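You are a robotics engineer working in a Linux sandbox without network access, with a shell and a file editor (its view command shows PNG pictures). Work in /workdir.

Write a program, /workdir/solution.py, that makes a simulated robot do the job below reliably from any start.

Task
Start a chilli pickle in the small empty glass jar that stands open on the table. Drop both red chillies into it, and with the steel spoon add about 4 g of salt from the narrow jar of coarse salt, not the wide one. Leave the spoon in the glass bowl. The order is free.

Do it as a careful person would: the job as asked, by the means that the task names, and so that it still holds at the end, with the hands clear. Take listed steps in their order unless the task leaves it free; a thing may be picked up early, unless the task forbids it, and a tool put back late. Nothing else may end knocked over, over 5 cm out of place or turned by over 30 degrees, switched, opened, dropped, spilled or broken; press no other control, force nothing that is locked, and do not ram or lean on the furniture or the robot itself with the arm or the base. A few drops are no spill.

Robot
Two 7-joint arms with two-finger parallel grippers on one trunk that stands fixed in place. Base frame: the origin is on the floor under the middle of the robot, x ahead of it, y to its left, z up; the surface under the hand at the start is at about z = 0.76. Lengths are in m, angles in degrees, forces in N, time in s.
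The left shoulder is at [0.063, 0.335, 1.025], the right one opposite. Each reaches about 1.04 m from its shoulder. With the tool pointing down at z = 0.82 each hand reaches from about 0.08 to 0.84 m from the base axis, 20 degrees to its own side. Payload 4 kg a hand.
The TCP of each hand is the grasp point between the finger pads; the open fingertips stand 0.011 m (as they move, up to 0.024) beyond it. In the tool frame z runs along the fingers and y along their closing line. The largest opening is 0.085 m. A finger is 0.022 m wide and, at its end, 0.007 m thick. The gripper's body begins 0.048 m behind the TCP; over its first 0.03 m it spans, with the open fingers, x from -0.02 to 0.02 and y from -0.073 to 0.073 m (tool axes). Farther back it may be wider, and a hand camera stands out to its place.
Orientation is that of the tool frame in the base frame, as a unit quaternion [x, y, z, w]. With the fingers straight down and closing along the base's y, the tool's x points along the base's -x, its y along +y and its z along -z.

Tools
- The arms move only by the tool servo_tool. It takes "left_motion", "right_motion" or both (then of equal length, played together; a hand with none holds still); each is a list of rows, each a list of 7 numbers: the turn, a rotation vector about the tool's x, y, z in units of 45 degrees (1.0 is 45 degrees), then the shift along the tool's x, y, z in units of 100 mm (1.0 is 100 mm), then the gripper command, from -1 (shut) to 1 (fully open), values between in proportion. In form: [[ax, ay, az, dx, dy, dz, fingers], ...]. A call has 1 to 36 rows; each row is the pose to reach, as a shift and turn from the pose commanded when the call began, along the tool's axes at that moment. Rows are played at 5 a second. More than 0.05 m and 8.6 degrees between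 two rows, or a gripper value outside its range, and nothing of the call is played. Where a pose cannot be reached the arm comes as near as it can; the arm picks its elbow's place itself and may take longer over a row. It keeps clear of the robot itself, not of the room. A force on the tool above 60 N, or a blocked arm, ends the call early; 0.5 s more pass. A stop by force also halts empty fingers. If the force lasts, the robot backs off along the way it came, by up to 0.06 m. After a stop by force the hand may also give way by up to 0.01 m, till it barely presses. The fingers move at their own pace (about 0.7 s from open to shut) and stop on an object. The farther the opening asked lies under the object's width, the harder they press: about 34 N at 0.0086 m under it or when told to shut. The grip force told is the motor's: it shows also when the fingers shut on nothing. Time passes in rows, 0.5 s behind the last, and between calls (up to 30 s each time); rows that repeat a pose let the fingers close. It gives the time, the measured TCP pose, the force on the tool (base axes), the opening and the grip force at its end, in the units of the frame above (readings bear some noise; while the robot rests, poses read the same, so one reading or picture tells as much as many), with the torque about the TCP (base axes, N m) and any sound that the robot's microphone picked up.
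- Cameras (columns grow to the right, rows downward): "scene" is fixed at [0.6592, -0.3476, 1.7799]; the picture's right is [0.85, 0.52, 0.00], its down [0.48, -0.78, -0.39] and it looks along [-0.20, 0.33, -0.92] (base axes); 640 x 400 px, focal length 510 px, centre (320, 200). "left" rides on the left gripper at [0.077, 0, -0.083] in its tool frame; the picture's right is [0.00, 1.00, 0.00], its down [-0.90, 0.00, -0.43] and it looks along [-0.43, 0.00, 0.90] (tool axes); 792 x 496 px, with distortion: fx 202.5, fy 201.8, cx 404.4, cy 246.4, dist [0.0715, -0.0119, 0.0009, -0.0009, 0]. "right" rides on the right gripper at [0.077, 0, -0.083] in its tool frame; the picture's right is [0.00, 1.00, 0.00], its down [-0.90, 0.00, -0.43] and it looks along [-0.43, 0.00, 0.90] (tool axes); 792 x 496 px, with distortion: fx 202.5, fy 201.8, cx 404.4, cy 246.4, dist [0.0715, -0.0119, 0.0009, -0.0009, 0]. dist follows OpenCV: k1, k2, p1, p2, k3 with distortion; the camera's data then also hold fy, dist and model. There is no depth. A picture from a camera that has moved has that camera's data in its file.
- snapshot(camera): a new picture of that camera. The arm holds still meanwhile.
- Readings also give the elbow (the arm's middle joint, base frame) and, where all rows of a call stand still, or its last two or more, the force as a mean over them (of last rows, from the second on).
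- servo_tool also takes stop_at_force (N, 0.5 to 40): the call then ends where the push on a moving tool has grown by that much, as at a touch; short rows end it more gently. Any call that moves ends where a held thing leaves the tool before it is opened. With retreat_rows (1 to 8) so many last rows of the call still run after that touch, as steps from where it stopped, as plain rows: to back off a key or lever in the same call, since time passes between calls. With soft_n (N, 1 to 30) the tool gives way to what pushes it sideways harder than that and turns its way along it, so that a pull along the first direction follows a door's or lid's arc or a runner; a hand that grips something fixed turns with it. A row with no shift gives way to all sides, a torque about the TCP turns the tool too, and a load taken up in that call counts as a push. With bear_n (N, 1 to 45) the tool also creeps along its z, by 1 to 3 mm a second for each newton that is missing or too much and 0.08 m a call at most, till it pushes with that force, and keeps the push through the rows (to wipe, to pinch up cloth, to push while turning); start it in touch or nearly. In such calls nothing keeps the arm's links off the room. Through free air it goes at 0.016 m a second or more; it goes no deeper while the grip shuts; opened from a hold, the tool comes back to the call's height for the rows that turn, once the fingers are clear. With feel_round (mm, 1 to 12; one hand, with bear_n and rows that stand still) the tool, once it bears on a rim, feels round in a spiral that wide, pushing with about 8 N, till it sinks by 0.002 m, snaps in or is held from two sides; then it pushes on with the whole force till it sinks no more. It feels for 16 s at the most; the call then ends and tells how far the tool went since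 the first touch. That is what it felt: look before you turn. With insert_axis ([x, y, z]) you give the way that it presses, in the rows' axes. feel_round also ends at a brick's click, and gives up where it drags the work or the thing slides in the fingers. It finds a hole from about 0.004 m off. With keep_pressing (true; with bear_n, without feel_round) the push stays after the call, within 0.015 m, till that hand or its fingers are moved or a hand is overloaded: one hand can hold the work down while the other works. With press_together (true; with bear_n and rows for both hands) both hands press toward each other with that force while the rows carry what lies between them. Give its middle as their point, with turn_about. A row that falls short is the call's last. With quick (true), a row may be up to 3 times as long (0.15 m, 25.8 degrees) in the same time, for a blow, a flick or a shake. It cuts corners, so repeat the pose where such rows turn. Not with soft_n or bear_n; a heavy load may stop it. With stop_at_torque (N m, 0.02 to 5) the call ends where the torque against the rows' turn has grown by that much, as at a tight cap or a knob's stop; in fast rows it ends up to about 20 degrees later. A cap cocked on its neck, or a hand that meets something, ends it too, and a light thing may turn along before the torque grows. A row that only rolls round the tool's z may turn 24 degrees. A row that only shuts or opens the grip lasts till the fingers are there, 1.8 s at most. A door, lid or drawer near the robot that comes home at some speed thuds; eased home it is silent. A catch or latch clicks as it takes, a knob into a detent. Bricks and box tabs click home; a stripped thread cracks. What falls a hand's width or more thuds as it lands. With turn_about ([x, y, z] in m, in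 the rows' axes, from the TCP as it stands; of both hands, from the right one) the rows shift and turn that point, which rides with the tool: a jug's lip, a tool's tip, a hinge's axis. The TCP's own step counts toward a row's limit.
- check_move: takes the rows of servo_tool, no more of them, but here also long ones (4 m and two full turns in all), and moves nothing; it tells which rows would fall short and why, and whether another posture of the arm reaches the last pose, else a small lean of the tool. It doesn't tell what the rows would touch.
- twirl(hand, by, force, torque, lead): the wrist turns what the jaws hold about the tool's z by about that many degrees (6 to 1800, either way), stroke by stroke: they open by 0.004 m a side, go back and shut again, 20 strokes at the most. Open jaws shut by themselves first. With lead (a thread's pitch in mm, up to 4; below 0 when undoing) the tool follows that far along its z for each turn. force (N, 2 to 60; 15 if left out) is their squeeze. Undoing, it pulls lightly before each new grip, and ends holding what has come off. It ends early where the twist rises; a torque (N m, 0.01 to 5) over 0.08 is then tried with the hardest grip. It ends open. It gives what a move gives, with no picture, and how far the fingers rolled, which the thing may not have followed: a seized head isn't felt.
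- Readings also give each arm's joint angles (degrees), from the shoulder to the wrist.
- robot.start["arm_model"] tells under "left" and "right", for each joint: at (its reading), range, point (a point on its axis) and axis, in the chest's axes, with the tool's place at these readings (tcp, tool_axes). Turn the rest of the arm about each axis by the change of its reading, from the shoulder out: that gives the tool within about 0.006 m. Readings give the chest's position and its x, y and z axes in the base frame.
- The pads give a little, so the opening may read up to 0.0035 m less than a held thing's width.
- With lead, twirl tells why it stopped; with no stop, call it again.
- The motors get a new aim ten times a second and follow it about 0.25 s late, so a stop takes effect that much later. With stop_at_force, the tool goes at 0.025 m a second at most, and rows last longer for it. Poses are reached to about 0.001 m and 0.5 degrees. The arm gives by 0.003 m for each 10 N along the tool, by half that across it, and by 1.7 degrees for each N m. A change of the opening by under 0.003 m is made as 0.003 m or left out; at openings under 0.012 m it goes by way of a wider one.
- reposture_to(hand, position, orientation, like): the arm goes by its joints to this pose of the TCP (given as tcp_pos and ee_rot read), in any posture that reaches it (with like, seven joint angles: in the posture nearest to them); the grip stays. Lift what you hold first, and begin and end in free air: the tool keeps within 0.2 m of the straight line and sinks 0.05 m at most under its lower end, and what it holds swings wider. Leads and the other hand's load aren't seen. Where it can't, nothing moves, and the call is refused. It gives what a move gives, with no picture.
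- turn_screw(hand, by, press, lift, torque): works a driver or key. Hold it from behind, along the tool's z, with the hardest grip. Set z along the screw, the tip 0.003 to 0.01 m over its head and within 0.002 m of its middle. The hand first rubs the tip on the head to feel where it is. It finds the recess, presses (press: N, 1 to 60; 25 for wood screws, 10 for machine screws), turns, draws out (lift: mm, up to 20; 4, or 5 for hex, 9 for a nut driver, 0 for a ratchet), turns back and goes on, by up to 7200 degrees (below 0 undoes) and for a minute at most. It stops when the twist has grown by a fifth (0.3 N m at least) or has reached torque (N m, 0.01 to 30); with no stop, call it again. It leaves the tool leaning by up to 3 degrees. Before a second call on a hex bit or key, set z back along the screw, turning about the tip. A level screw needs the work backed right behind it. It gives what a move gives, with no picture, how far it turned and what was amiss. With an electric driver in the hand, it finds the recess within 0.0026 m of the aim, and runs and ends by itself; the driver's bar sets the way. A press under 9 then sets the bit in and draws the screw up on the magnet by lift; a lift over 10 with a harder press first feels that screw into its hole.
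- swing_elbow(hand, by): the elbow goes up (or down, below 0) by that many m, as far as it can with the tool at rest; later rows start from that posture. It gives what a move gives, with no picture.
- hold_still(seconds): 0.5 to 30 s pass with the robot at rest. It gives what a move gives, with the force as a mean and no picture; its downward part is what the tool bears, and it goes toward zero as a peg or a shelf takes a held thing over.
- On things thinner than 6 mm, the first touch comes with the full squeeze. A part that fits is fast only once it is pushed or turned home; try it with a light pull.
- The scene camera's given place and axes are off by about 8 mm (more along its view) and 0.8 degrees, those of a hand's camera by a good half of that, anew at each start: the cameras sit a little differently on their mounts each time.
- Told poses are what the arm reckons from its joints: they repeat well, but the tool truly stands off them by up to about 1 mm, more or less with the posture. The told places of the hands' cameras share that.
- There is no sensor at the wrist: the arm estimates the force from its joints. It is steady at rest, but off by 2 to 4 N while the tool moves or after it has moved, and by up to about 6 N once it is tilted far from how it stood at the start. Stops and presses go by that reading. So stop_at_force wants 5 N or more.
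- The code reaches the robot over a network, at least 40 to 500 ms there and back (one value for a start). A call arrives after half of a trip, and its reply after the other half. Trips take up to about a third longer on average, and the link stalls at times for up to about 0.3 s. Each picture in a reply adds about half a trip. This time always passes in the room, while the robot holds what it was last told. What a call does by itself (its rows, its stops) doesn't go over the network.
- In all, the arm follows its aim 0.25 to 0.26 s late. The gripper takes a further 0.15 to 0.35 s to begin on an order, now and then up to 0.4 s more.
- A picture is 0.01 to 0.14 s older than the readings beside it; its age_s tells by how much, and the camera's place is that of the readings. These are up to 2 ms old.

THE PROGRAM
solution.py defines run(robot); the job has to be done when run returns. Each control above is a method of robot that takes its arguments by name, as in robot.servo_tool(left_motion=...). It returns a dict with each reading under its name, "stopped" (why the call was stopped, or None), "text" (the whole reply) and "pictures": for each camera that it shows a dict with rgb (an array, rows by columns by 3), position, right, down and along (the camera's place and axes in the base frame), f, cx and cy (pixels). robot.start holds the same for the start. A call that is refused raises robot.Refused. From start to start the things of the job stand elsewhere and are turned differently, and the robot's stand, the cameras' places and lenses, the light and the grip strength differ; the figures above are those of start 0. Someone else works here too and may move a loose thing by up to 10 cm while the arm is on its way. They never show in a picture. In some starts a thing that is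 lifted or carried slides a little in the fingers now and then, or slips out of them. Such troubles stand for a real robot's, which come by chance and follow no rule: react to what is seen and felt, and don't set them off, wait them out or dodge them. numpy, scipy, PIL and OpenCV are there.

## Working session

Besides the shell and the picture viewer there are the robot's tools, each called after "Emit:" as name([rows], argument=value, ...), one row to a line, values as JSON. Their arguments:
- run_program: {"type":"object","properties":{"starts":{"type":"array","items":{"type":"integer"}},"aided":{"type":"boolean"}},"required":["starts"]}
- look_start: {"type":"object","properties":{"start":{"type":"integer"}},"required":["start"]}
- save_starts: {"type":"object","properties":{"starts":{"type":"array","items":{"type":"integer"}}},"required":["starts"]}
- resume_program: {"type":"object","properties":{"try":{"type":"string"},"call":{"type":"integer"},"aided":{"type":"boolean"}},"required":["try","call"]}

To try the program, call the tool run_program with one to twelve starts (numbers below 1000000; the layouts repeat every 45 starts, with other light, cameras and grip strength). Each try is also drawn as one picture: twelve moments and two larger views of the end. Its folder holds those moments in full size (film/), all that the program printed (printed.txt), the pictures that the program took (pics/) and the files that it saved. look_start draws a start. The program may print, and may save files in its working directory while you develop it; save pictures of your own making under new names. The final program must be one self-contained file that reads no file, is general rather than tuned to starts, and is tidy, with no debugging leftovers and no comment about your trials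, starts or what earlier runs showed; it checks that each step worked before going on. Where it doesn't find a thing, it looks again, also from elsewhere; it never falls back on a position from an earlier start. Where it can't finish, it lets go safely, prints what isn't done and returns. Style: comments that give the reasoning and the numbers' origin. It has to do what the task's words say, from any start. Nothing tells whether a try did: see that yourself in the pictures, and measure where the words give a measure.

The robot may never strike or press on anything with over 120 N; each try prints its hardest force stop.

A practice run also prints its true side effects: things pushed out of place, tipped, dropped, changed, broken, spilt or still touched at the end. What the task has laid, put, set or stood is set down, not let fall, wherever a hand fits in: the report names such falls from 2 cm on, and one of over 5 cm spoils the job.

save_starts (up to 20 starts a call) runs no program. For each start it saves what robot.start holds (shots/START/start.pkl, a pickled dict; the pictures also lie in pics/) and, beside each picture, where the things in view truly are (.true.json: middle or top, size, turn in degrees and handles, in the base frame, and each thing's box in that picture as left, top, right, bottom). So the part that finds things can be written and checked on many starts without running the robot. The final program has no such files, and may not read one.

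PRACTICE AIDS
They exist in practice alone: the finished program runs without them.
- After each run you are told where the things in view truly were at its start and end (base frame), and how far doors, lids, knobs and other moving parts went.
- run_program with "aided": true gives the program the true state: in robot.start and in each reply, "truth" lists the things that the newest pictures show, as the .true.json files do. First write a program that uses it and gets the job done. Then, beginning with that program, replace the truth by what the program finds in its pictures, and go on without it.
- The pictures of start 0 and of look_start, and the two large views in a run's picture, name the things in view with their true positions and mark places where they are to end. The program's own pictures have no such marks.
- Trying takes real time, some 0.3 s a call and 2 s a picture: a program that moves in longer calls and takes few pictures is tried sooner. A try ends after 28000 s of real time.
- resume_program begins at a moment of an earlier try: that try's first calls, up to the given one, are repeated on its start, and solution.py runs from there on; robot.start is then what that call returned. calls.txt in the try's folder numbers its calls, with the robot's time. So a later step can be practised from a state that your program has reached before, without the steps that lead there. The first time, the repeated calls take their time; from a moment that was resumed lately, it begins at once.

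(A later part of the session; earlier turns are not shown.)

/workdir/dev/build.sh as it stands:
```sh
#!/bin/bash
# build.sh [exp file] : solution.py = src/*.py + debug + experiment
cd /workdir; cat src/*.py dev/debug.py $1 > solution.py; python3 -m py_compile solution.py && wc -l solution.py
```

```bash
cd /workdir && cat src/20_camera.py src/40_seeing.py
```

```text
# ---------------------------------------------------------------- cameras

class Picture:
    """One picture with its camera. mount (shift and rotation vector, camera axes) is the
    correction to the told place; all pictures of a camera share the same array."""

    def __init__(self, data, mount, name, tool, opening):
        self.name, self.mount, self.tool, self.opening = name, mount, tool, opening
        self.rgb = np.ascontiguousarray(data["rgb"])
        told = np.column_stack([data["right"], data["down"], data["along"]])
        self.told = pose(data["position"], Rotation.from_matrix(told).as_matrix())
        self.focal = np.array([data["f"], data.get("fy", data["f"])])
        self.centre = np.array([data["cx"], data["cy"]]) - 0.5
        self.dist = np.array(data.get("dist", np.zeros(5)), float)
        self.cover = []         # balls (x, y, z, radius) round what the hand holds, where that is in the way

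    def place(self, mount=None):
        m = self.mount if mount is None else mount
        return self.told @ pose(m[:3], Rotation.from_rotvec(m[3:]).as_matrix())

    @property
    def eye(self):
        return self.place()[:3, 3]

    def project(self, points):
        c = carry(inverse(self.place()), points)
        x, y = np.moveaxis(c[..., :2] / np.maximum(c[..., 2:], 1e-4), -1, 0)
        r = np.minimum(x * x + y * y, 6.0)      # beyond the corners the polynomial folds back
        k1, k2, p1, p2 = self.dist[:4]
        g = 1 + k1 * r + k2 * r * r
        return np.stack([x * g + 2 * p1 * x * y + p2 * (r + 2 * x * x),
                         y * g + 2 * p2 * x * y + p1 * (r + 2 * y * y)], -1) * self.focal + self.centre

    def bearings(self, pixels):
        """Lines of sight in the camera's own axes."""
        seen = ((np.asarray(pixels, float) - self.centre) / self.focal).reshape(-1, 1, 2)
        flat = cv2.undistortPointsIter(seen, np.eye(3), self.dist, None, None, (1, 20, 0))[:, 0]
        return np.column_stack([flat, np.ones(len(flat))])

    def sample(self, image, points):
        pixels = self.project(points).astype(np.float32)
        count = pixels.size // 2
        flat = np.resize(pixels, (-(-count // 512), 512, 2))        # remap takes no very long rows
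        values = cv2.remap(image, flat, None, cv2.INTER_LINEAR).reshape((-1,) + image.shape[2:])
        return values[:count].reshape(pixels.shape[:-1] + image.shape[2:])

    def free(self):
        """1 where the picture shows the room and not the camera's own gripper. The outline is that
        of a finger and its link (y and z in mm, on the tool's upper face), drawn 3 mm too large."""
        mask = np.ones(self.rgb.shape[:2], np.uint8)
        half = 500 * self.opening
        tip = 25 - 13 * (half / 42.5) ** 3          # the fingers draw back as they open
        side = np.array([[0, -44], [0.75 * half - 3, -42], [0.75 * half - 3, tip - 19], [half - 4, tip],
                         [half + 9, tip], [half + 15, tip - 13], [half + 16, tip - 39], [half + 31, tip - 42],
                         [half + 37, tip - 47], [64 + half / 3, -62], [64 + half / 3, -75], [0, -75]])
        shapes = [carry(self.tool, np.column_stack([np.full(len(side), 11), side * [sign, 1]]) / 1000)
                  for sign in (-1, 1)]
        shapes += [circle(centre, radius, centre - self.eye, 16) for *centre, radius in self.cover
                   if (centre - self.eye) @ self.told[:3, 2] > radius]
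        for shape in shapes:
            cv2.fillPoly(mask, [np.int32(self.project(shape))], 0)
        return mask

    def shows(self, points):
        return self.sample(self.free().astype(np.float32), points) > 0.99

    def grain(self, points):
        """Size of a pixel at these points, on a level surface (mean of both directions)."""
        rays = np.asarray(points) - self.eye
        distance = np.linalg.norm(rays, axis=-1)
        return distance / self.focal[0] / np.sqrt(np.maximum(-rays[..., 2] / distance, 0.05))


class Grid:
    """Level raster in the base frame: rows run along x, columns along y."""

    def __init__(self, low, high, step):
        self.low, self.step = np.array(low[:2], float), step
        self.shape = tuple(int(round((b - a) / step)) + 1 for a, b in zip(low[:2], high[:2]))

    @classmethod
    def around(cls, centre, reach, step):
        return cls(np.array(centre[:2]) - reach, np.array(centre[:2]) + reach, step)

    def points(self, z):
        cells = np.moveaxis(np.indices(self.shape), 0, -1)
        return self.at(cells, z)

    def at(self, cells, z):
        xy = self.low + np.asarray(cells, float) * self.step
        return np.concatenate([xy, np.full(xy.shape[:-1] + (1,), z)], -1)

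    def cell(self, points):
        return (np.asarray(points)[..., :2] - self.low) / self.step


def blur(image, sigma):
    return cv2.GaussianBlur(image, (0, 0), sigma)


def disc(diameter):
    return cv2.getStructuringElement(cv2.MORPH_ELLIPSE, (diameter, diameter))


def peak(score):
    """Place of the highest value, to a fraction of a cell."""
    i, j = np.unravel_index(np.argmax(score), score.shape)
    place = np.array([i, j], float)
    if 0 < i < score.shape[0] - 1 and 0 < j < score.shape[1] - 1:
        for k, (a, b, c) in enumerate((score[i - 1:i + 2, j], score[i, j - 1:j + 2])):
            place[k] += 0.5 * (a - c) / min(a - 2 * b + c, -1e-9)
    return place, float(score[i, j])


def cloth_matches(a, b, reach):
    """Spots of the tablecloth seen in both pictures, as lines of sight in each. reach (cells)
    stays under half of the pattern's 4 cm repeat."""
    grid = Grid((0.15, -0.7), (1.25, 0.7), 0.002)
    points = grid.points(TABLE)
    grains = [p.grain(points) for p in (a, b)]
    usable = a.shows(points) & b.shows(points) & (np.maximum(*grains) < 0.0045)
    half = 13
    usable = cv2.erode(usable.astype(np.uint8), np.ones((2 * half + 7,) * 2, np.uint8), borderValue=0)
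    usable[:half + reach + 1] = usable[-half - reach - 1:] = 0
    usable[:, :half + reach + 1] = usable[:, -half - reach - 1:] = 0
    if not usable.any():
        return None
    flat = [blur(p.sample(np.log(p.rgb[..., 1].astype(np.float32) + 12), points), 0.9) for p in (a, b)]
    flat = [f - blur(f, 6) for f in flat]
    corners = cv2.goodFeaturesToTrack(flat[0], 150, 0.02, 12, mask=usable, blockSize=13)
    found = []
    for j, i in [] if corners is None else corners[:, 0].astype(int):
        w = half + reach
        score = cv2.matchTemplate(flat[1][i - w:i + w + 1, j - w:j + w + 1],
                                  flat[0][i - half:i + half + 1, j - half:j + half + 1], cv2.TM_CCOEFF_NORMED)
        place, best = peak(score)
        if best > 0.75 and np.abs(place - reach).max() < reach - 0.5:
            found.append([i, j, i + place[0] - reach, j + place[1] - reach, np.hypot(grains[0][i, j], grains[1][i, j])])
    if len(found) < 8:
        return None
    found = np.array(found)
    return (a, b, a.bearings(a.project(grid.at(found[:, :2], TABLE))),
            b.bearings(b.project(grid.at(found[:, 2:4], TABLE))), found[:, 4])


def calibrate(pictures, mounts):
    """Finds how each camera sits on its mount: with the right mounts, a spot of the cloth lies
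    at the same place in all pictures. The priors are the told errors of the cameras. Returns the
    number of spots that agree."""
    names = sorted({p.name for p in pictures})
    spread = np.tile([0.003, 0.003, 0.006, 0.006, 0.006, 0.006], len(names))

    def misfit(x, pairs):
        trial = dict(zip(names, (x * spread).reshape(-1, 6)))
        parts = [x]
        for a, b, seen_a, seen_b, size in pairs:
            spots = []
            for p, seen in ((a, seen_a), (b, seen_b)):
                T = p.place(trial[p.name])
                rays = seen @ T[:3, :3].T
                spots.append(T[:2, 3] + rays[:, :2] * ((TABLE - T[2, 3]) / rays[:, 2:]))
            error = (spots[0] - spots[1]) / (0.3 * size[:, None] + 0.0003)
            parts.append((error / (1 + np.sum(error ** 2, 1, keepdims=True) / 4) ** 0.35).ravel())
        return np.concatenate(parts)

    x = np.concatenate([mounts[n] for n in names]) / spread
    agreeing = 0
    for reach in (10, 4):
        pairs = [m for a, b in itertools.combinations(pictures, 2) for m in [cloth_matches(a, b, reach)] if m]
        if not pairs:
            break
        fit = least_squares(misfit, x, args=(pairs,), max_nfev=25)
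        x = fit.x
        for n, m in zip(names, (x * spread).reshape(-1, 6)):
            mounts[n][:] = m
        agreeing = int(np.sum(np.hypot(*fit.fun[len(x):].reshape(-1, 2).T) < 1.2))
    return agreeing



# ---------------------------------------------------------------- finding the things

# Radius and height of the dark line that each vessel's rim draws, and the radius of its body.
RIMS = {"empty jar": (0.0344, 0.878, 0.040),
        "salt jar": (0.0305, 0.8835, 0.0375),
        "glass bowl": (0.0638, 0.8114, 0.065)}
BED = 0.797                 # height of the salt's surface in the standing jar
POD_RADIUS = 0.0045
WORKTOP = np.array([0.72, 0.0]), 0.6        # middle and half width of the part of the table that is in reach


def shade(picture):
    """Log brightness in the mix of colours in which the cloth's red and white nearly cancel,
    so that what darkens the cloth stands out."""
    return np.log(picture.rgb.astype(np.float32) + 8) @ np.float32([3.0, -1.4, -0.6])


def slid(image, rows, columns):
    """Each cell gets the value that lies so many cells on."""
    return cv2.warpAffine(image, np.float32([[1, 0, columns], [0, 1, rows]]), image.shape[::-1],
                          flags=cv2.INTER_LINEAR | cv2.WARP_INVERSE_MAP)


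def ring_votes(picture, grid, radius, z):
    """For a ring round each cell: the share of it that shows as a thin dark line (0 to 1), and
    the weight of that finding, which grows with sharpness and with how much of the ring is in view."""
    points = grid.points(z)
    pixel = picture.grain(points)
    weight = (picture.shows(points) * np.minimum(1, 0.0017 / pixel) ** 2).astype(np.float32)
    flat = blur(picture.sample(blur(shade(picture), 0.5), points), 0.0011 / grid.step)
    scale = (0.002 / grid.step) ** 2
    xx, yy, xy = (cv2.Sobel(flat, cv2.CV_32F, a, b, scale=scale / 4) for a, b in ((0, 2), (2, 0), (1, 1)))
    votes, total = np.zeros((2,) + grid.shape, np.float32)
    for c, s, _ in circle((0, 0, 0), 1, n=48).astype(np.float32):
        across = c * c * xx + 2 * c * s * xy + s * s * yy
        along = xx + yy - across
        dark = np.clip((across - np.abs(along)) / 0.08, -0.5, 1)       # clipped, so a strong edge counts no more
        votes += slid(dark * weight, c * radius / grid.step, s * radius / grid.step)
        total += slid(weight, c * radius / grid.step, s * radius / grid.step)
    return votes / 48, total / 48


def china(picture, grid, radius, z):
    """A saucer's rim draws the same line as a glass one. But round it there is more cloth to be seen than
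    within it, by a share of 0.5 to 0.9; for glass that stays under 0.25. Returns the excess, cell by cell."""
    red = blur(picture.sample(redness(picture), grid.points(z)), 0.001 / grid.step)
    cloth = np.clip((cv2.dilate(red, disc(int(0.006 / grid.step) | 1)) + 0.1) / 0.3, 0, 1)
    n = int((radius + 0.015) / grid.step)
    beyond = np.hypot(*np.ogrid[-n:n + 1, -n:n + 1]) * grid.step - radius
    outside, inside = (np.abs(beyond - more) < 0.0015 for more in (0.012, -0.008))
    return np.clip(cv2.filter2D(cloth, -1, outside / outside.sum() - inside / inside.sum()) - 0.25, 0, 1)


def vessel_scores(pictures, name, grid, apart=()):
    """How well that vessel's rim fits round each cell: about 0.5 for the real one, under 0.2 for chance.
    A ring at another height fits in one picture at the most, so of several the best one counts half.
    The salt jar must also show its white salt."""
    votes, weights = np.moveaxis([ring_votes(p, grid, *RIMS[name][:2]) for p in pictures], 1, 0)
    votes -= weights * [china(p, grid, *RIMS[name][:2]) for p in pictures]
    score, points = votes.sum(0) / (weights.sum(0) + 0.25), grid.points(BED)
    if len(pictures) > 1:
        score = (score + np.min((votes.sum(0) - votes) / (weights.sum(0) - weights + 0.25), 0)) / 2
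    if name == "salt jar":
        white = np.clip((0.5 - fused(pictures, [redness(p) for p in pictures], points)) / 0.3, 0, 1)
        score *= 0.4 + 0.6 * blur(white, 0.01 / grid.step)
    for other in apart:
        score[np.linalg.norm(points[..., :2] - other[:2], axis=-1) < 0.06] = 0
    return score * (points[..., 0] > 0.25)      # nearer than that stand the robot's own round posts


def find_vessel(pictures, name, near, reach, apart=()):
    """The best place for that vessel's rim within reach of near, and its score."""
    grid = Grid.around(near, reach + RIMS[name][0] + 0.015, 0.001 if reach < 0.05 else 0.002)
    within = np.abs(grid.points(0)[..., :2] - near[:2]).max(-1) <= reach
    cell, best = peak(vessel_scores(pictures, name, grid, apart) * within)
    return grid.at(cell, RIMS[name][1]), best


def redness(picture):
    """How much redder than grey each pixel is, in units of the cloth's range in this picture:
    0 for its palest threads, 1 for its reddest. That takes out the camera's colour cast."""
    red = np.log(picture.rgb.astype(np.float32) + 8) @ np.float32([1, -1, 0])
    points = Grid((0.25, -0.45), (1.1, 0.4), 0.005).points(TABLE)
    cloth = picture.sample(red, points)[picture.shows(points)]
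    cloth = cloth[cloth > 0.02] if np.sum(cloth > 0.02) > 500 else np.array([0.1, 0.75])
    # The cloth's range is 0.3 to 0.5; a red thing that hides much of it must not count.
    pale, deep = np.percentile(cloth[cloth < np.percentile(cloth, 8) + 0.62], [8, 88])
    return (red - pale) / (deep - pale)


def fused(pictures, images, points):
    """Mean of the pictures' values at these points, with the sharper ones counting more."""
    weights = [p.shows(points) * (0.002 / p.grain(points)) ** 3 for p in pictures]
    values = [p.sample(image, points) for p, image in zip(pictures, images)]
    return np.float32(np.sum(np.multiply(weights, values), 0) / (sum(weights) + 1e-6))


def find_chillies(pictures, grid):
    """Red pods, plainest first, each as a pose on its middle with x along it. They are about 70 by 9 mm,
    two to three times as red as the cloth and as bright, which the dark spikes of pepper are not. In one
    close picture they score 2.6 or more, the spikes 2.1; in the mean of several far ones 2.0 and 1.5."""
    points = grid.points(TABLE + POD_RADIUS + 0.0015)
    red = blur(fused(pictures, [redness(p) for p in pictures], points), 0.001 / grid.step)
    light = fused(pictures, [np.log(p.rgb[..., 0].astype(np.float32) + 8) for p in pictures], points)
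    cloth = np.float32((red > 0.3) & (red < 1.3))
    light -= blur(light * cloth, 0.025 / grid.step) / (blur(cloth, 0.025 / grid.step) + 1e-6)
    parts = ndimage.label(cv2.morphologyEx(np.uint8(red > 1.55), cv2.MORPH_CLOSE, np.ones((3, 3))))[0]
    cut_off = np.concatenate([parts[0], parts[-1], parts[:, 0], parts[:, -1]])
    pods = []
    for k in np.setdiff1d(np.flatnonzero(np.bincount(parts.ravel()) * grid.step ** 2 > 0.00015), [0, *cut_off]):
        body, strength = points[parts == k], np.percentile(red[parts == k], 80)
        centre = body.mean(0)
        axis = np.linalg.svd(body - centre, full_matrices=False)[2][0]
        side = np.cross(UP, axis)
        s, t = (body - centre) @ axis, (body - centre) @ side
        bend = np.polyfit(s, t, 2)
        length, width = np.ptp(s), 3.5 * np.std(t - np.polyval(bend, s))
        score = strength + 2 * np.median(light[parts == k])
        if 0.035 < length < 0.1 and width < 0.025: DEBUG('   cand', centre.round(3), 'len %.3f w %.4f str %.2f score %.2f' % (length, width, strength, score))
        if 0.048 < length < 0.09 and width < 0.02 and strength < 3.7 and score > (2.3 if len(pictures) == 1 else 1.85):
            middle = centre + bend[2] * side - 0.0015 * UP
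            pods.append((score, pose(middle, axes(UP, axis + bend[1] * side))))
    return [pod for _, pod in sorted(pods, key=lambda found: -found[0])]


def red_in_jar(picture, rim):
    """Area (square m) of chilli red within the outline of the jar's lower 70 mm, as high as a pod can lean."""
    outline = np.vstack([circle([*rim[:2], z], 0.036, n=24) for z in (TABLE, TABLE + 0.07)])
    hull = cv2.convexHull(np.int32(picture.project(outline)))
    within = cv2.fillConvexPoly(np.zeros(picture.rgb.shape[:2], np.uint8), hull, 1)
    pixel = np.linalg.norm(outline.mean(0) - picture.eye) / picture.focal[0]
    return float(np.sum(within * picture.free() * (blur(redness(picture), 0.6) > 1.55)) * pixel ** 2)
```

```bash
cd /workdir && cat src/45_spoon.py src/47_jar.py src/48_salt.py; cat dev/debug.py dev/pairs2.py dev/s1.py; cat dev/devlib.py
```

```text
# The spoon's frame: origin at the handle's end, z along the handle, x toward the hollow side.
# Rows: distance from the end, half width, height over the handle's plane.
# The bowl is an ellipse of 56 by 37 mm, a little narrower toward the tip.
SPOON = np.array([[0, 0, 0], [2, 3, 0], [5, 4.5, 0], [10, 5.7, 0], [18, 6.5, 0], [35, 6.5, 0], [70, 5.8, 0],
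                  [85, 4.2, 0], [98, 3, -1.5], [108, 4, -4]]
                 + [[140 + 28 * np.cos(t), 18.5 * np.sin(t) * (1 - 0.065 * np.cos(t)), -4]
                    for t in np.linspace(2.8, 0, 18)]) / 1000
SPOON_TIP = np.array([-0.004, 0, 0.168])
SPOON_OVERHANG = 0.0585     # of the handle beyond the glass bowl's rim, when the tip has slid to the far wall
BY_THE_FACES = pose(rotation=turn([0, 0, 1], 90))       # the right tool in the spoon's frame, its camera to the right


def spoon_outline(first, last, step=0.0035):
    """Points on the edge of that stretch of the spoon, and the directions out of it."""
    ring = np.vstack([SPOON[:, ::-1], (SPOON[:, ::-1] * [1, -1, 1])[::-1]])
    run = np.concatenate([[0], np.cumsum(np.linalg.norm(np.diff(ring, axis=0), axis=1))])
    at = np.arange(0.001, run[-1], step)
    edge, ahead = (np.column_stack([np.interp(at + d, run, c) for c in ring.T]) for d in (0, 0.001))
    out = np.cross(ahead - edge, [1, 0, 0])
    keep = (first <= edge[:, 2]) & (edge[:, 2] <= last)
    return edge[keep], (out / np.linalg.norm(out, axis=1, keepdims=True))[keep]


def steel_features(picture):
    """Redness, log brightness, and whether the gripper is in the way."""
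    return np.dstack([blur(redness(picture), 0.6), blur(np.log(picture.rgb[..., 0].astype(np.float32) + 8), 0.6),
                      picture.free().astype(np.float32)])


def outline_score(pictures, features, poses, outline, spread=0.0):
    """How well a steel shape fits at each pose, up to 1: grey inside, and either redder outside or
    a step in brightness. Steel mirrors the room, so it may be the darker or the lighter side."""
    edge, out = outline
    turns, origins = poses[:, :3, :3].transpose(0, 2, 1), poses[:, None, :3, 3]
    score, count = np.zeros((2, len(poses)))
    for p, feature in zip(pictures, features):
        reach = max(spread, 0.0005, 1.1 * np.linalg.norm(carry(poses[0], edge.mean(0)) - p.eye) / p.focal[0])
        inner, outer = (p.sample(feature, (edge + d * out) @ turns + origins) for d in (-min(reach, 0.003), reach))
        seen = (inner[..., 2] * outer[..., 2] > 0.99) * min(1, 0.002 / reach + spread / 0.004)
        grey = np.clip((0.55 - inner[..., 0]) / 0.4, 0, 1)
        step = np.tanh((outer[..., 0] - inner[..., 0]) / 0.4) + np.tanh(np.abs(outer[..., 1] - inner[..., 1]) / 0.5)
        score += np.mean(seen * grey * step / 2, 1)
        count += np.mean(seen, 1)
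    return score / (count + 0.15)


def climb(score, start, spread, rounds=6, tries=160):
    """Best parameters near start, by sampling ever closer round the best ones so far."""
    random = np.random.default_rng(0)
    best, spread = np.array(start, float), np.array(spread, float)
    for _ in range(rounds):
        trials = np.vstack([best, best + spread * random.standard_normal((tries, len(best)))])
        top = trials[np.argsort(-score(trials))[:tries // 12]]
        best, spread = top[:4].mean(0), 0.3 * spread + 0.8 * top.std(0)
    return best, float(score(best[None])[0])


def leaning(bowl, x):
    """Poses of a spoon that leans in the bowl, from rows of: the azimuth where it lies on the rim,
    its skew from that radius, how far it sticks out, its lift. Its tip lies 45 mm under the rim."""
    slope = np.degrees(np.arcsin(0.0452 / (SPOON_TIP[2] - np.clip(x[:, 2], 0.03, 0.1))))
    rim = [*bowl[:2], 0.8157] + RIMS["glass bowl"][0] * heading(x[:, 0], 0 * slope).T + np.outer(x[:, 3], UP)
    turns = Rotation.from_euler("ZY", np.column_stack([x[:, 0] + x[:, 1] + 180, slope]), degrees=True).as_matrix()
    poses = np.tile(np.eye(4), (len(x), 1, 1))
    poses[:, :3, :3] = turns @ axes([1, 0, 0], UP)
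    poses[:, :3, 3] = rim - x[:, 2:3] * poses[:, :3, 2]
    return poses


def find_leaning_spoon(pictures, bowl):
    features = [steel_features(p) for p in pictures]
    handle, whole = spoon_outline(0, 0.075), spoon_outline(0, 0.125)
    guesses = np.array(list(itertools.product(range(0, 360, 3), range(-30, 31, 5), (0.055, 0.065), [0])))
    guess = guesses[np.argmax(outline_score(pictures, features, leaning(bowl, guesses), handle, 0.003))]

    def score(x):
        return (outline_score(pictures, features, leaning(bowl, x), whole)
                - 0.01 * np.sum(((x[:, 2:] - [SPOON_OVERHANG, 0]) / [0.007, 0.002]) ** 2, 1))

    best, fit = climb(score, guess, [1.5, 3, 0.004, 0.0007])
    DEBUG('   spoon', best.round(4), round(fit, 2))
    return leaning(bowl, best[None])[0], fit


def held_spoon_poses(x):
    """Poses in the tool frame from rows of: the handle's end (3), its turn in the pads' plane and out of it."""
    poses = np.tile(np.eye(4), (len(x), 1, 1))
    poses[:, :3, :3], poses[:, :3, 3] = Rotation.from_euler("YX", x[:, 3:], degrees=True).as_matrix(), x[:, :3]
    return poses @ inverse(BY_THE_FACES)


def fit_held_spoon(picture, tool, guess):
    """The spoon's pose in the hand whose tool is at that pose, from the other hand's picture, and how
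    well it fits. The flat pads leave it free to slide and turn in their plane, and little else."""
    features = [steel_features(picture)]
    distance = np.linalg.norm(carry(tool @ guess, SPOON_TIP) - picture.eye)
    outline = spoon_outline(0.115, 1, 0.0015) if distance < 0.1 else spoon_outline(0.05, 1, 0.0025)
    usual = np.array([guess[0, 3], 0, guess[2, 3], np.degrees(np.arctan2(guess[0, 2], guess[2, 2])), 0])
    loose = np.array([0.002, 0.0004, 0.007, 3.5, 0.6])

    def score(x, spread=0.0):
        return (outline_score([picture], features, tool @ held_spoon_poses(x), outline, spread)
                - 0.004 * np.sum(((x - usual) / loose) ** 2, 1))

    rough, _ = climb(lambda x: score(x, 0.003), usual, loose, rounds=3, tries=500)
    rough, _ = climb(lambda x: score(x, 0.0015), rough, loose / 3, rounds=2)
    fits = [climb(score, start, [0.001, 0.0003, 0.0015, 0.7, 0.4]) for start in (rough, usual)]
    best, fit = max(fits, key=lambda found: found[1])
    DEBUG('   held spoon', round(distance, 3), best.round(4), round(fit, 2), carry(held_spoon_poses(best[None])[0], SPOON_TIP).round(4))
    return held_spoon_poses(best[None])[0], fit


# The salt jar's frame: origin in the middle of its mouth, z up its axis, x away from the hand.
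JAR_HEIGHT = 0.1225
# Seen from the hand that holds it, the glass draws dark lines along the rim, the far side of the
# neck's foot and the near side of the shoulder. Rows: radius, depth under the rim, from and to (degrees).
JAR_LINES = ((0.0303, 0, -180, 180), (0.029, 0.0145, -80, 80), (0.0362, 0.027, 125, 235))
JAR_RIM_EDGES = ((0.0313, 0, -180, 180), (0.028, 0, -180, 180))


def held_jar_poses(x):
    """Poses in the tool frame from rows of: the mouth (3) and the axis' lean back toward the hand."""
    poses = np.tile(np.eye(4), (len(x), 1, 1))
    poses[:, :3, :3] = Rotation.from_euler("Y", x[:, 3], degrees=True).as_matrix() @ axes([1, 0, 0], [0, 0, 1])
    poses[:, :3, 3] = x[:, :3]
    return poses


def fit_held_jar(picture, guess):
    """The jar's pose in the hand, from that hand's own picture, and how well it fits (up to 1)."""
    grey = np.log(picture.rgb.astype(np.float32).mean(2) + 10)
    dark = np.tanh((blur(grey, 6) - blur(grey, 1.8)) / 0.25)
    slope = np.dstack([cv2.Sobel(blur(grey, 1), cv2.CV_32F, a, b, scale=1 / 8) for a, b in ((1, 0), (0, 1))])

    def arcs(x, rows, ahead=0.0):
        points = np.array([r * heading(np.linspace(a, b, 48) + ahead, np.zeros(48)).T - d * UP for r, d, a, b in rows])
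        poses = (picture.tool @ held_jar_poses(x))[:, None]
        return points @ poses[..., :3, :3].swapaxes(-1, -2) + poses[..., None, :3, 3]

    def lines(x):
        return picture.sample(dark, arcs(x, JAR_LINES)).mean((1, 2))

    def edges(x):
        points = arcs(x, JAR_RIM_EDGES)
        run = picture.project(arcs(x, JAR_RIM_EDGES, 1.0)) - picture.project(points)
        run /= np.linalg.norm(run, axis=-1, keepdims=True)
        g = picture.sample(slope, points)
        across, along = np.abs(g[..., 0] * run[..., 1] - g[..., 1] * run[..., 0]), np.abs(np.sum(g * run, -1))
        return np.tanh((across - 2 * along) / 0.12).mean((1, 2))

    # A jar that slides turns about the pads, which lie at the TCP, and moves along its axis or out of them.
    lean = np.degrees(np.arctan2(-guess[2, 2], guess[0, 2]))
    trials = np.array([[*turn([0, 1, 0], more) @ (guess[:3, 3] + up * guess[:3, 2] + out * guess[:3, 0]), lean + more]
                       for more in np.arange(-16, 16.1, 1) for up in np.arange(-0.022, 0.0101, 0.001)
                       for out in np.arange(-0.006, 0.0061, 0.002)])
    starts, rough = [[*guess[:3, 3], lean]], lines(trials)
    for _ in range(6):
        starts.append(trials[np.argmax(rough)])
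        rough[np.all(np.abs(trials - starts[-1]) < [0.0015, 1, 0.0015, 2.5], 1)] = -1

    def score(x):
        return (edges(x) + lines(x)) / 2

    fits = [climb(score, start, [0.0007, 0.0007, 0.0007, 1.2], tries=120) for start in starts]
    fits = [climb(score, start, [0.0005, 0.0003, 0.0005, 1.0], tries=120) for start, _ in fits]
    best, fit = max(fits, key=lambda found: found[1])
    DEBUG('   held jar', best.round(4), round(fit, 2), [round(f, 2) for _, f in fits])
    return held_jar_poses(best[None])[0], fit


JAR_FLOOR = 0.768           # height of the grains on the floor of the standing jar


def floor_of_jar(picture, rim):
    """The cloth under the jar, 0.25 mm to the cell, and the cells that are seen through the jar's floor."""
    points = Grid.around(rim, 0.05, 0.00025).points(TABLE)
    through = picture.eye + (points - picture.eye) * (picture.eye[2] - JAR_FLOOR) / (picture.eye[2] - TABLE)
    return points, np.linalg.norm((through - rim)[..., :2], axis=-1) < 0.0368


def count_spots(strength, salt):
    """Blur swells the grains but does not shift them, so they are counted, brightest first and 3.5 mm
    apart. A small grain weighs 0.082 g; a big one holds four such spots and weighs four times as much."""
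    spots, count = blur(np.float32(strength), 4) * salt, 0
    while spots.max() > 0:
        cv2.circle(spots, cv2.minMaxLoc(spots)[3], 14, 0, -1)
        count += 1
    return count


def salt_by_colour(picture, rim):
    """Grams on the jar's floor, good to about an eighth: salt is both its greyest and its brightest part.
    That misses the grains in shade, so each spot stands for 0.095 g."""
    points, floor = floor_of_jar(picture, rim)
    colour = np.log(blur(picture.sample(np.float32(picture.rgb), points), 0.8) + 8)
    light = colour[..., 1:].mean(2)
    red = blur(colour[..., 0] - light, 1.5)
    white = (np.interp(red, np.percentile(red[floor], [0.5, 70]), (1, 0))
             * np.interp(light, np.percentile(light[floor], [30, 99.5]), (0, 1)) * floor)
    return 0.095 * count_spots(white, cv2.morphologyEx(np.uint8(white > 0.5), cv2.MORPH_OPEN, disc(3)))


def salt_by_change(picture, bare, rim):
    """The same, good to about a twelfth, with a picture of the bare floor on the same cloth: salt is what
    has grown brighter in green and blue, where the cloth is dark."""
    points, floor = floor_of_jar(picture, rim)
    now, then = (blur(p.sample(np.float32(p.rgb[..., 1:].mean(2)), points), 0.8) + 8 for p in (picture, bare))

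    def misfit(shift):
        change = np.log(now / slid(then, *shift).clip(1))[floor]
        return np.mean(np.minimum(np.abs(change - np.median(change)), 0.1))

    then = slid(then, *min(itertools.product(range(-5, 6), repeat=2), key=misfit)).clip(1)
    # The cloth between the grains tells how the light has changed.
    change = np.log(now / then)
    light = np.median(change[floor])
    for _ in range(2):
        cloth = np.float32(floor & (cv2.dilate(np.uint8(np.abs(change - light) > 0.1), disc(5)) == 0))
        light = blur(change * cloth, 24) / (blur(cloth, 24) + 1e-9)
    then, brighter = then * np.exp(light), floor & (change - light > 0.1)
    # A grain's shaded facets reach 0.3 of the way from the cloth to its own white.
    white = cv2.dilate(now * brighter, disc(13))
    salt = cv2.morphologyEx(np.uint8(brighter & (now - then > 0.3 * (white - then))), cv2.MORPH_CLOSE, disc(3))
    parts, count = ndimage.label(cv2.morphologyEx(salt, cv2.MORPH_OPEN, disc(5)))
    if not count:
        return 0.0
    peaks = ndimage.maximum(now, parts, np.arange(1, count + 1))
    salt = np.uint8(np.isin(parts, 1 + np.flatnonzero(peaks > 0.75 * np.percentile(now[parts > 0], 95))))
    # From 6 mm inside a closed patch on, the grains lie on each other: 1.2 mg more to the cell.
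    heap = cv2.distanceTransform(cv2.morphologyEx(salt, cv2.MORPH_CLOSE, disc(11)), cv2.DIST_L2, 5) > 24
    return 0.082 * count_spots(np.maximum(now - then, 0) * floor, salt) + 0.0012 * heap.sum()


def pallor(picture, points, rim):
    """Log brightness of these points of the cloth, 0.5 mm apart, in green and blue, where salt stands out most.
    Also where they are in view: not behind the gripper, or the jar's rim and shoulder."""
    seen = cv2.erode(np.uint8(picture.shows(points)), disc(17)) > 0
    for radius, z in ((0.034, rim[2]), (0.038, rim[2] - 0.02)):
        through = picture.eye + (points - picture.eye) * (picture.eye[2] - z) / (picture.eye[2] - TABLE)
        seen &= np.abs(np.linalg.norm((through - rim)[..., :2], axis=-1) - radius) > 0.005
    return np.log(blur(picture.sample(np.float32(picture.rgb[..., 1:].mean(2)), points), 1) + 20), seen


def middles(grid, mask):
    parts, count = ndimage.label(mask)
    return grid.at(np.reshape(ndimage.center_of_mass(mask, parts, range(1, count + 1)), (-1, 2)), 0)[:, :2]


def litter_round_jar(pictures, rim):
    """What lies under and round the standing jar: the places of stray grains, and of everything bigger.
    Glints on the glass lie elsewhere in each picture, and drop out of the median."""
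    grid = Grid.around(rim, 0.17, 0.0005)
    points, layers = grid.points(TABLE + 0.001), []
    for p in pictures:
        pale, seen = pallor(p, points, rim)
        dot = cv2.dilate(pale - np.max([slid(pale, x, y) for x, y, _ in circle((0, 0, 0), 7, n=24)], 0), disc(5))
        light = blur(p.sample(np.float32(p.rgb[..., 0]), points), 1)
        light /= np.median(light[seen])
        layers.append(np.ma.array([dot, p.sample(redness(p), points), light], mask=[~seen] * 3))
    dot, red, light = np.float32(np.ma.median(np.ma.stack(layers), 0).filled(0))
    # The cloth has red within 25 mm everywhere; a board or a saucer has none. Herbs are green, twigs dark.
    red = blur(red, 2)
    things = (cv2.morphologyEx(red, cv2.MORPH_CLOSE, disc(101)) < 0.3) | (red < -0.3) | (red > 1.5) | (light < 0.4)
    things &= np.linalg.norm((points - rim)[..., :2], axis=-1) > 0.045
    # A grain is 0.3 to 0.9 paler than all of the ring 3.5 mm round it, the cloth's own stitches hardly 0.24.
    return middles(grid, dot > 0.24), points[::4, ::4, :2][things[::4, ::4]]


def skipped_grains(before, after, rim):
    """The places that grains have left and those they have come to, between two pictures from one pose through
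    the jar in the hand. With 1 mm of shift allowed for, those change by 0.2 or more, others by 0.12 at the most."""
    grid = Grid.around(rim, 0.056, 0.0005)
    points = grid.points(TABLE + 0.001)
    (then, seen), (now, _) = pallor(before, points, rim), pallor(after, points, rim)
    now -= blur(now - then, 12)
    away = np.linalg.norm((points - rim)[..., :2], axis=-1)
    return (middles(grid, seen & (away < 0.046) & (then - cv2.dilate(now, disc(5)) > 0.15)),
            middles(grid, seen & (away < 0.056) & (now - cv2.dilate(then, disc(5)) > 0.15)))


def salt_on_spoon(picture, spoon, heaped):
    """Grams in the spoon's bowl, from close by, good to about a fifth. Bare steel is smooth but for
    one long highlight; only among grains do edges run two ways at once."""
    cell = 0.2
    middle = carry(spoon, (-0.005, 0, 0.148))
    facing = axes(middle - picture.eye, spoon[:3, 2])
    points = middle + (np.moveaxis(np.indices((260, 220)), 0, -1) - [130, 110]) @ facing[:, :2].T * cell / 1000
    outline = np.zeros(picture.rgb.shape[:2], np.uint8)
    cv2.fillPoly(outline, [np.int32(np.rint(picture.project(carry(spoon, spoon_outline(0.12, 1, 0.001)[0]))))], 1)
    bowl = picture.sample(outline, points)
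    inner = np.float32(cv2.erode(bowl, disc(13)))
    a, b = np.gradient(blur(np.log(picture.sample(picture.rgb.astype(np.float32).mean(2), points) + 70), 1.8))
    size = np.hypot(a, b)
    noise = np.percentile(np.abs(a - blur(a, 6))[40:110, 60:160], 60)       # the bowl's rear half is mostly bare
    a, b = (np.clip((size - 3 * noise - 0.001) / 0.006, 0, 1) * g / (size + 1e-9) * inner for g in (a, b))
    aa, bb, ab = (blur(g, 4.5) / (blur(inner, 4.5) + 1e-3) for g in (a * a, b * b, a * b))
    corners = (aa + bb) / 2 - np.hypot((aa - bb) / 2, ab)
    salt = ndimage.binary_fill_holes(cv2.morphologyEx(np.uint8(corners > 0.06) * bowl, cv2.MORPH_CLOSE, disc(15)))
    salt = cv2.erode(np.uint8(salt) | 1 - bowl, disc(7)) & bowl
    area = salt.sum() * cell ** 2
    if DEBUG: picture.mask, picture.points, picture.area = salt, points, area
    # The heap grows higher as it grows wider: 430 square mm weigh 5.2 g as scooped, 3.6 g once tipped level.
    return float(0.0041 * area + (1.87e-5 if heaped else 1.0e-5) * area ** 2)

import pickle as _pickle
_last = {}
def DEBUG(*a):
    np.set_printoptions(suppress=True, linewidth=200)
    with open('log.txt', 'a') as f: print(*a, file=f)
def TRUTH(name):
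    return [t['centre'] for t in _last.get('truth') or [] if t['name'] == name]
def _picture(self, camera, reply=None, _plain=Hands.picture):
    import sys
    reply = reply or self.robot.snapshot(camera=camera)
    p = _plain(self, camera, reply); _last['truth'] = reply.get('truth'); n = _last['n'] = _last.get('n', -1) + 1
    chain = []; f = sys._getframe(1)
    while f and len(chain) < 4: chain.append(f.f_code.co_name); f = f.f_back
    meta = dict(name=camera, told=p.told, mount=p.mount.copy(), opening=p.opening, tools={h: self.tool(h) for h in HANDS}, in_hand=dict(getattr(self, 'in_hand', {})),
                load=dict(self.load), places=dict(getattr(self, 'places', {})), truth=_last['truth'], chain=chain, tag=_last.pop('tag', ''), time=self.now['time_s'])
    _last.setdefault('metas', []).append(meta)
    with open('metas.pkl', 'wb') as f: _pickle.dump(_last['metas'], f)
    DEBUG('      pic', n, camera, self.now['time_s'], meta['tag'], chain[:3])
    return p
Hands.picture = _picture
def TAG(t): _last['tag'] = t
class _Logged:
    def __init__(s, robot, hands): s.r, s.h, s.start, s.Refused = robot, hands, robot.start, robot.Refused
    def __getattr__(s, name):
        def call(**k):
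            import sys
            r = getattr(s.r, name)(**k)
            if name != 'snapshot':
                hs = [h for h in HANDS if h + '_motion' in k or k.get('hand') == h] or HANDS
                chain = []; f = sys._getframe(1)
                while f and len(chain) < 6: chain.append(f.f_code.co_name); f = f.f_back
                with open('moves.txt', 'a') as f:
                    print(r['time_s'], name, [c for c in chain if c not in ('play', 'move', 'go')][:3], *[(h, len(k.get(h + '_motion', [])), r[h + '_tcp_pos'], np.round(r[h + '_joint angles']).astype(int).tolist(), r[h + '_gripper_width'], r[h + '_contact_force']) for h in hs],
                          r['stopped'], [l for l in r['text'].split('\n') if not l.startswith(('left_', 'right_', 'time_s', 'chest', 'truth'))], file=f)
            return r
        return call
def _init(self, robot, _plain=Hands.__init__): _plain(self, _Logged(robot, self))
Hands.__init__ = _init
exec(open('/workdir/dev/devlib.py').read()); DEBUG=lambda *a:None
import re
out=pickle.load(open('/workdir/dev/pairs2.pkl','rb')) if os.path.exists('/workdir/dev/pairs2.pkl') else {}
for run in sys.argv[1:]:
  for d in sorted(glob.glob(f'/workdir/runs/{run}_start*')):
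    s=int(d.split('start')[-1]); bare=None
    for p in [p for p in metapics(s,run) if p.tag=='count']:
        place,score=find_vessel([p],'empty jar',p.m['places']['empty jar'],0.04)
        if np.linalg.norm((p.eye-place)[:2])>0.022 or score<0.35: continue
        if bare is None: bare,stood=p,place; continue
        k='%s:%d:%d'%(run,s,p.k); out[k]=(p.__dict__,bare.__dict__,place,stood); print(k,round(salt_by_change(p,bare,place),2),round(1000*np.linalg.norm(place-stood)),round(p.eye[2],3))
pickle.dump(out,open('/workdir/dev/pairs2.pkl','wb'))
exec(open('/workdir/dev/lab.py').read())
def flat(p,b,rim,step=0.000125,R=0.04):
    grid=Grid.around(rim,R,step); pts=grid.points(JAR_FLOOR)
    px=p.project(pts).astype(np.float32)
    return cv2.remap(p.rgb,px,None,cv2.INTER_LANCZOS4)
ims=[]
for k in sys.argv[2:]:
    p,b,pl,st=PAIRS[k]; im=flat(p,b,pl).astype(np.float32)
    g=im[...,1:].mean(2); lo,hi=np.percentile(g,20),np.percentile(g,99.7); g=np.clip((g-lo)/(hi-lo),0,1)*255
    g=np.dstack([g]*3).astype(np.uint8).copy(); cv2.putText(g,k,(5,20),0,0.6,(255,255,0),2); ims.append(g)
save(tile(ims,int(sys.argv[1])))
import glob,json,os,sys,time,pickle
def loadsrc(upto='99'):
    src=''.join(open(f).read() for f in sorted(glob.glob('/workdir/src/*.py')) if os.path.basename(f)[:2]<=upto)
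    open('/tmp/_all.py','w').write(src)
    return compile(src,'/tmp/_all.py','exec')
exec(loadsrc()); np.set_printoptions(suppress=True,linewidth=200); DEBUG=print
def new_mounts(): return {n:np.zeros(6) for n in('left','right','scene')}
def loadpic(f,mounts,opening=0.085):
    d=json.load(open(f[:-4]+'.json')); d['rgb']=cv2.imread(f)[:,:,::-1].copy(); n=f[:-4].split('_')[-1]
    p=Picture(d,mounts[n],n,None,opening); p.tool=p.told@inverse(CAM); p.file=f; return p
def draw(im,p,pts,col=(0,255,0),sc=1,off=(0,0)):
    for u,v in (p.project(pts)-off+0.5)*sc-0.5:
        if abs(u)<1e4 and abs(v)<1e4: cv2.circle(im,(int(round(u)),int(round(v))),1,col,-1)
def zoom(p,box,sc): 
    x0,y0,x1,y1=box; return cv2.resize(p.rgb[y0:y1,x0:x1],None,fx=sc,fy=sc,interpolation=cv2.INTER_CUBIC)
def tile(ims,cols):
    ims=[np.dstack([i]*3) if i.ndim==2 else i for i in ims]
    H=max(i.shape[0] for i in ims); W=max(i.shape[1] for i in ims)
    ims=[cv2.copyMakeBorder(np.ascontiguousarray(i),0,H-i.shape[0],0,W-i.shape[1],0) for i in ims]
    while len(ims)%cols: ims.append(np.zeros_like(ims[0]))
    return np.vstack([np.hstack(ims[i:i+cols]) for i in range(0,len(ims),cols)])
def save(im,f='/workdir/view/a.png'): cv2.imwrite(f,np.clip(im,0,255).astype(np.uint8)[:,:,::-1])
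def truth(s):
    th={}
    for c in ['scene','left','right']:
        for t in json.load(open(f'/workdir/shots/{s}/pics/000_{c}.true.json'))['things']:
            th.setdefault((t['name'],tuple(t['centre'])),t)
    return list(th.values())
def tfind(s,name): return [t for t in truth(s) if t['name']==name]
def survey(s,run='009'):
    f=f'/workdir/dev/cache_{run}_{s}.pkl'; m=new_mounts()
    pics=[loadpic(x,m) for x in sorted(glob.glob(f'/workdir/runs/{run}_start{s}/pics/*.png')) if 'scene' not in x][:6]
    if os.path.exists(f):
        for k,v in pickle.load(open(f,'rb')).items(): m[k][:]=v
    else:
        t=time.time(); n=calibrate(pics,m); print('cal',s,n,round(time.time()-t,1)); pickle.dump(m,open(f,'wb'))
    return pics
CAM=pose((0.077,0,-0.083),Rotation.from_matrix(np.column_stack([[0,1,0],[-.9026,0,-.4305],[-.4305,0,.9026]])).as_matrix())
def runpics(s,run):
    P=survey(s,run); m={p.name:p.mount for p in P}; out={}
    for f in sorted(glob.glob(f'/workdir/runs/{run}_start{s}/pics/*.png')):
        if 'scene' in f: continue
        p=loadpic(f,m); p.tool=p.told@inverse(CAM); out[os.path.basename(f)[:3] if '000' not in os.path.basename(f) else p.name]=p
    return out
def metapics(s,run):
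    """pictures of a run that saved metas.pkl, in the order taken"""
    d=f'/workdir/runs/{run}_start{s}'; M=pickle.load(open(d+'/metas.pkl','rb'))
    files=[f for f in sorted(glob.glob(d+'/pics/*.png')) if 'scene' not in f]; out=[]
    for k,m in enumerate(M):
        cand=[f for f in files if f.endswith(m['name']+'.png')]
        f=min(cand,key=lambda f:np.linalg.norm(np.array(json.load(open(f[:-4]+'.json'))['position'])-m['told'][:3,3])>1e-6); files.remove(f)
        p=loadpic(f,{m['name']:(m['mount'] if k>5 else [x for x in M if x['name']==m['name']][-1]['mount']).copy()},m['opening']); p.tool=m['tools'][m['name']]; p.m=m; p.tag=m['tag']; p.k=k; p.s=s; out.append(p)
    return out
def _on_level(self, pixels, z):
    T = self.place(); rays = self.bearings(pixels) @ T[:3, :3].T
    return T[:3, 3] + rays * ((z - T[2, 3]) / rays[:, 2])[:, None]
Picture.on_level=_on_level
```

```bash
cd /workdir && ls runs | tail -12; ls runs/028_start62 runs/028_start62/film; head -c 1500 runs/028_start62/calls.txt; ls runs/028_start62/pics | head; cat runs/028_start62/pics/$(ls runs/028_start62/pics | grep json | tail -1) | head -c 1200; du -sh runs; df -h . | tail -1
```

```text
028_start49
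028_start54
028_start57
028_start62
028_start63
028_start68
028_start71
028_start73
029_start4
030_start4
030_start49
030_start8
runs/028_start62:
calls.txt
film
film.png
log.txt
metas.pkl
moves.txt
pics
printed.txt
solution.py

runs/028_start62/film:
00_0s.png
01_16s.png
02_55s.png
03_73s.png
04_97s.png
05_117s.png
06_152s.png
07_188s.png
08_222s.png
09_263s.png
10_332s.png
11_370s.png
1 5.5 s servo_tool
2 5.6 s snapshot
3 10.8 s servo_tool
4 10.9 s snapshot
5 13.2 s servo_tool
6 13.2 s snapshot
7 15.7 s servo_tool
8 15.8 s snapshot
9 34.9 s servo_tool
10 35.0 s snapshot
11 36.2 s servo_tool
12 36.3 s snapshot
13 38.2 s servo_tool
14 38.3 s snapshot
15 39.4 s servo_tool
16 39.5 s snapshot
17 43.6 s servo_tool
18 43.7 s snapshot
19 45.3 s servo_tool
20 45.4 s snapshot
21 47.3 s servo_tool
22 48.9 s servo_tool
23 49.0 s snapshot
24 50.1 s servo_tool
25 50.9 s servo_tool
26 51.0 s snapshot
27 52.6 s servo_tool
28 53.8 s servo_tool
29 53.9 s snapshot
30 54.9 s servo_tool
31 55.0 s snapshot
32 56.7 s servo_tool
33 57.7 s servo_tool
34 57.8 s snapshot
35 59.4 s servo_tool
36 60.8 s servo_tool
37 62.6 s servo_tool
38 62.7 s snapshot
39 67.4 s hold_still
40 67.5 s snapshot
41 71.3 s servo_tool
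42 71.4 s snapshot
43 73.4 s servo_tool
44 75.1 s servo_tool
45 76.5 s servo_tool
46 77.7 s servo_tool
47 82.5 s servo_tool
48 83.6 s servo_tool
49 84.8 s servo_tool
50 86.0 s servo_tool
51 86.8 s servo_tool
52 91.5 s servo_tool
53 95.3 s servo_tool
54 96.9 s swing_elbow
55 97.0 s snapshot
56 100.7 s servo_tool
57 102.1 s servo_tool
58 104.4 s servo_tool
59 105.4 s servo_tool
60 109.5 s servo_tool
61 111.5 s swing_elbow
62 114.6 s servo_tool
63 114.7 s snapshot
64 116.7 s servo_tool
65 121.5 s servo_tool
66 124.7 s swing_elbow
67 124.8 s snapshot
68 126.4 s servo_tool
69 126.5 s snapshot
70 129.2 s servo_tool
71 130.8 s servo_tool
72 133.4 s servo_tool
73 133.5 s snapshot
74 000_left.json
000_left.png
000_right.json
000_right.png
000_scene.json
000_scene.png
003_left.json
003_left.png
006_right.json
006_right.png
{"position": [0.7105, 0.1233, 1.1443], "right": [-0.3091, -0.951, 0.0053], "down": [-0.9192, 0.2973, -0.2584], "along": [0.244, -0.0847, -0.9661], "f": 202.5, "cx": 404.4, "cy": 246.4, "fy": 201.8, "dist": [0.0715, -0.0119, 0.0009, -0.0009, 0], "model": "radial", "age_s": 0.04}3.9G	runs
/dev/vda        252G  6.5G   75G   8% /
```

```bash
cd /workdir && dev/build.sh exp/none.py
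```

```text
2378 solution.py
```

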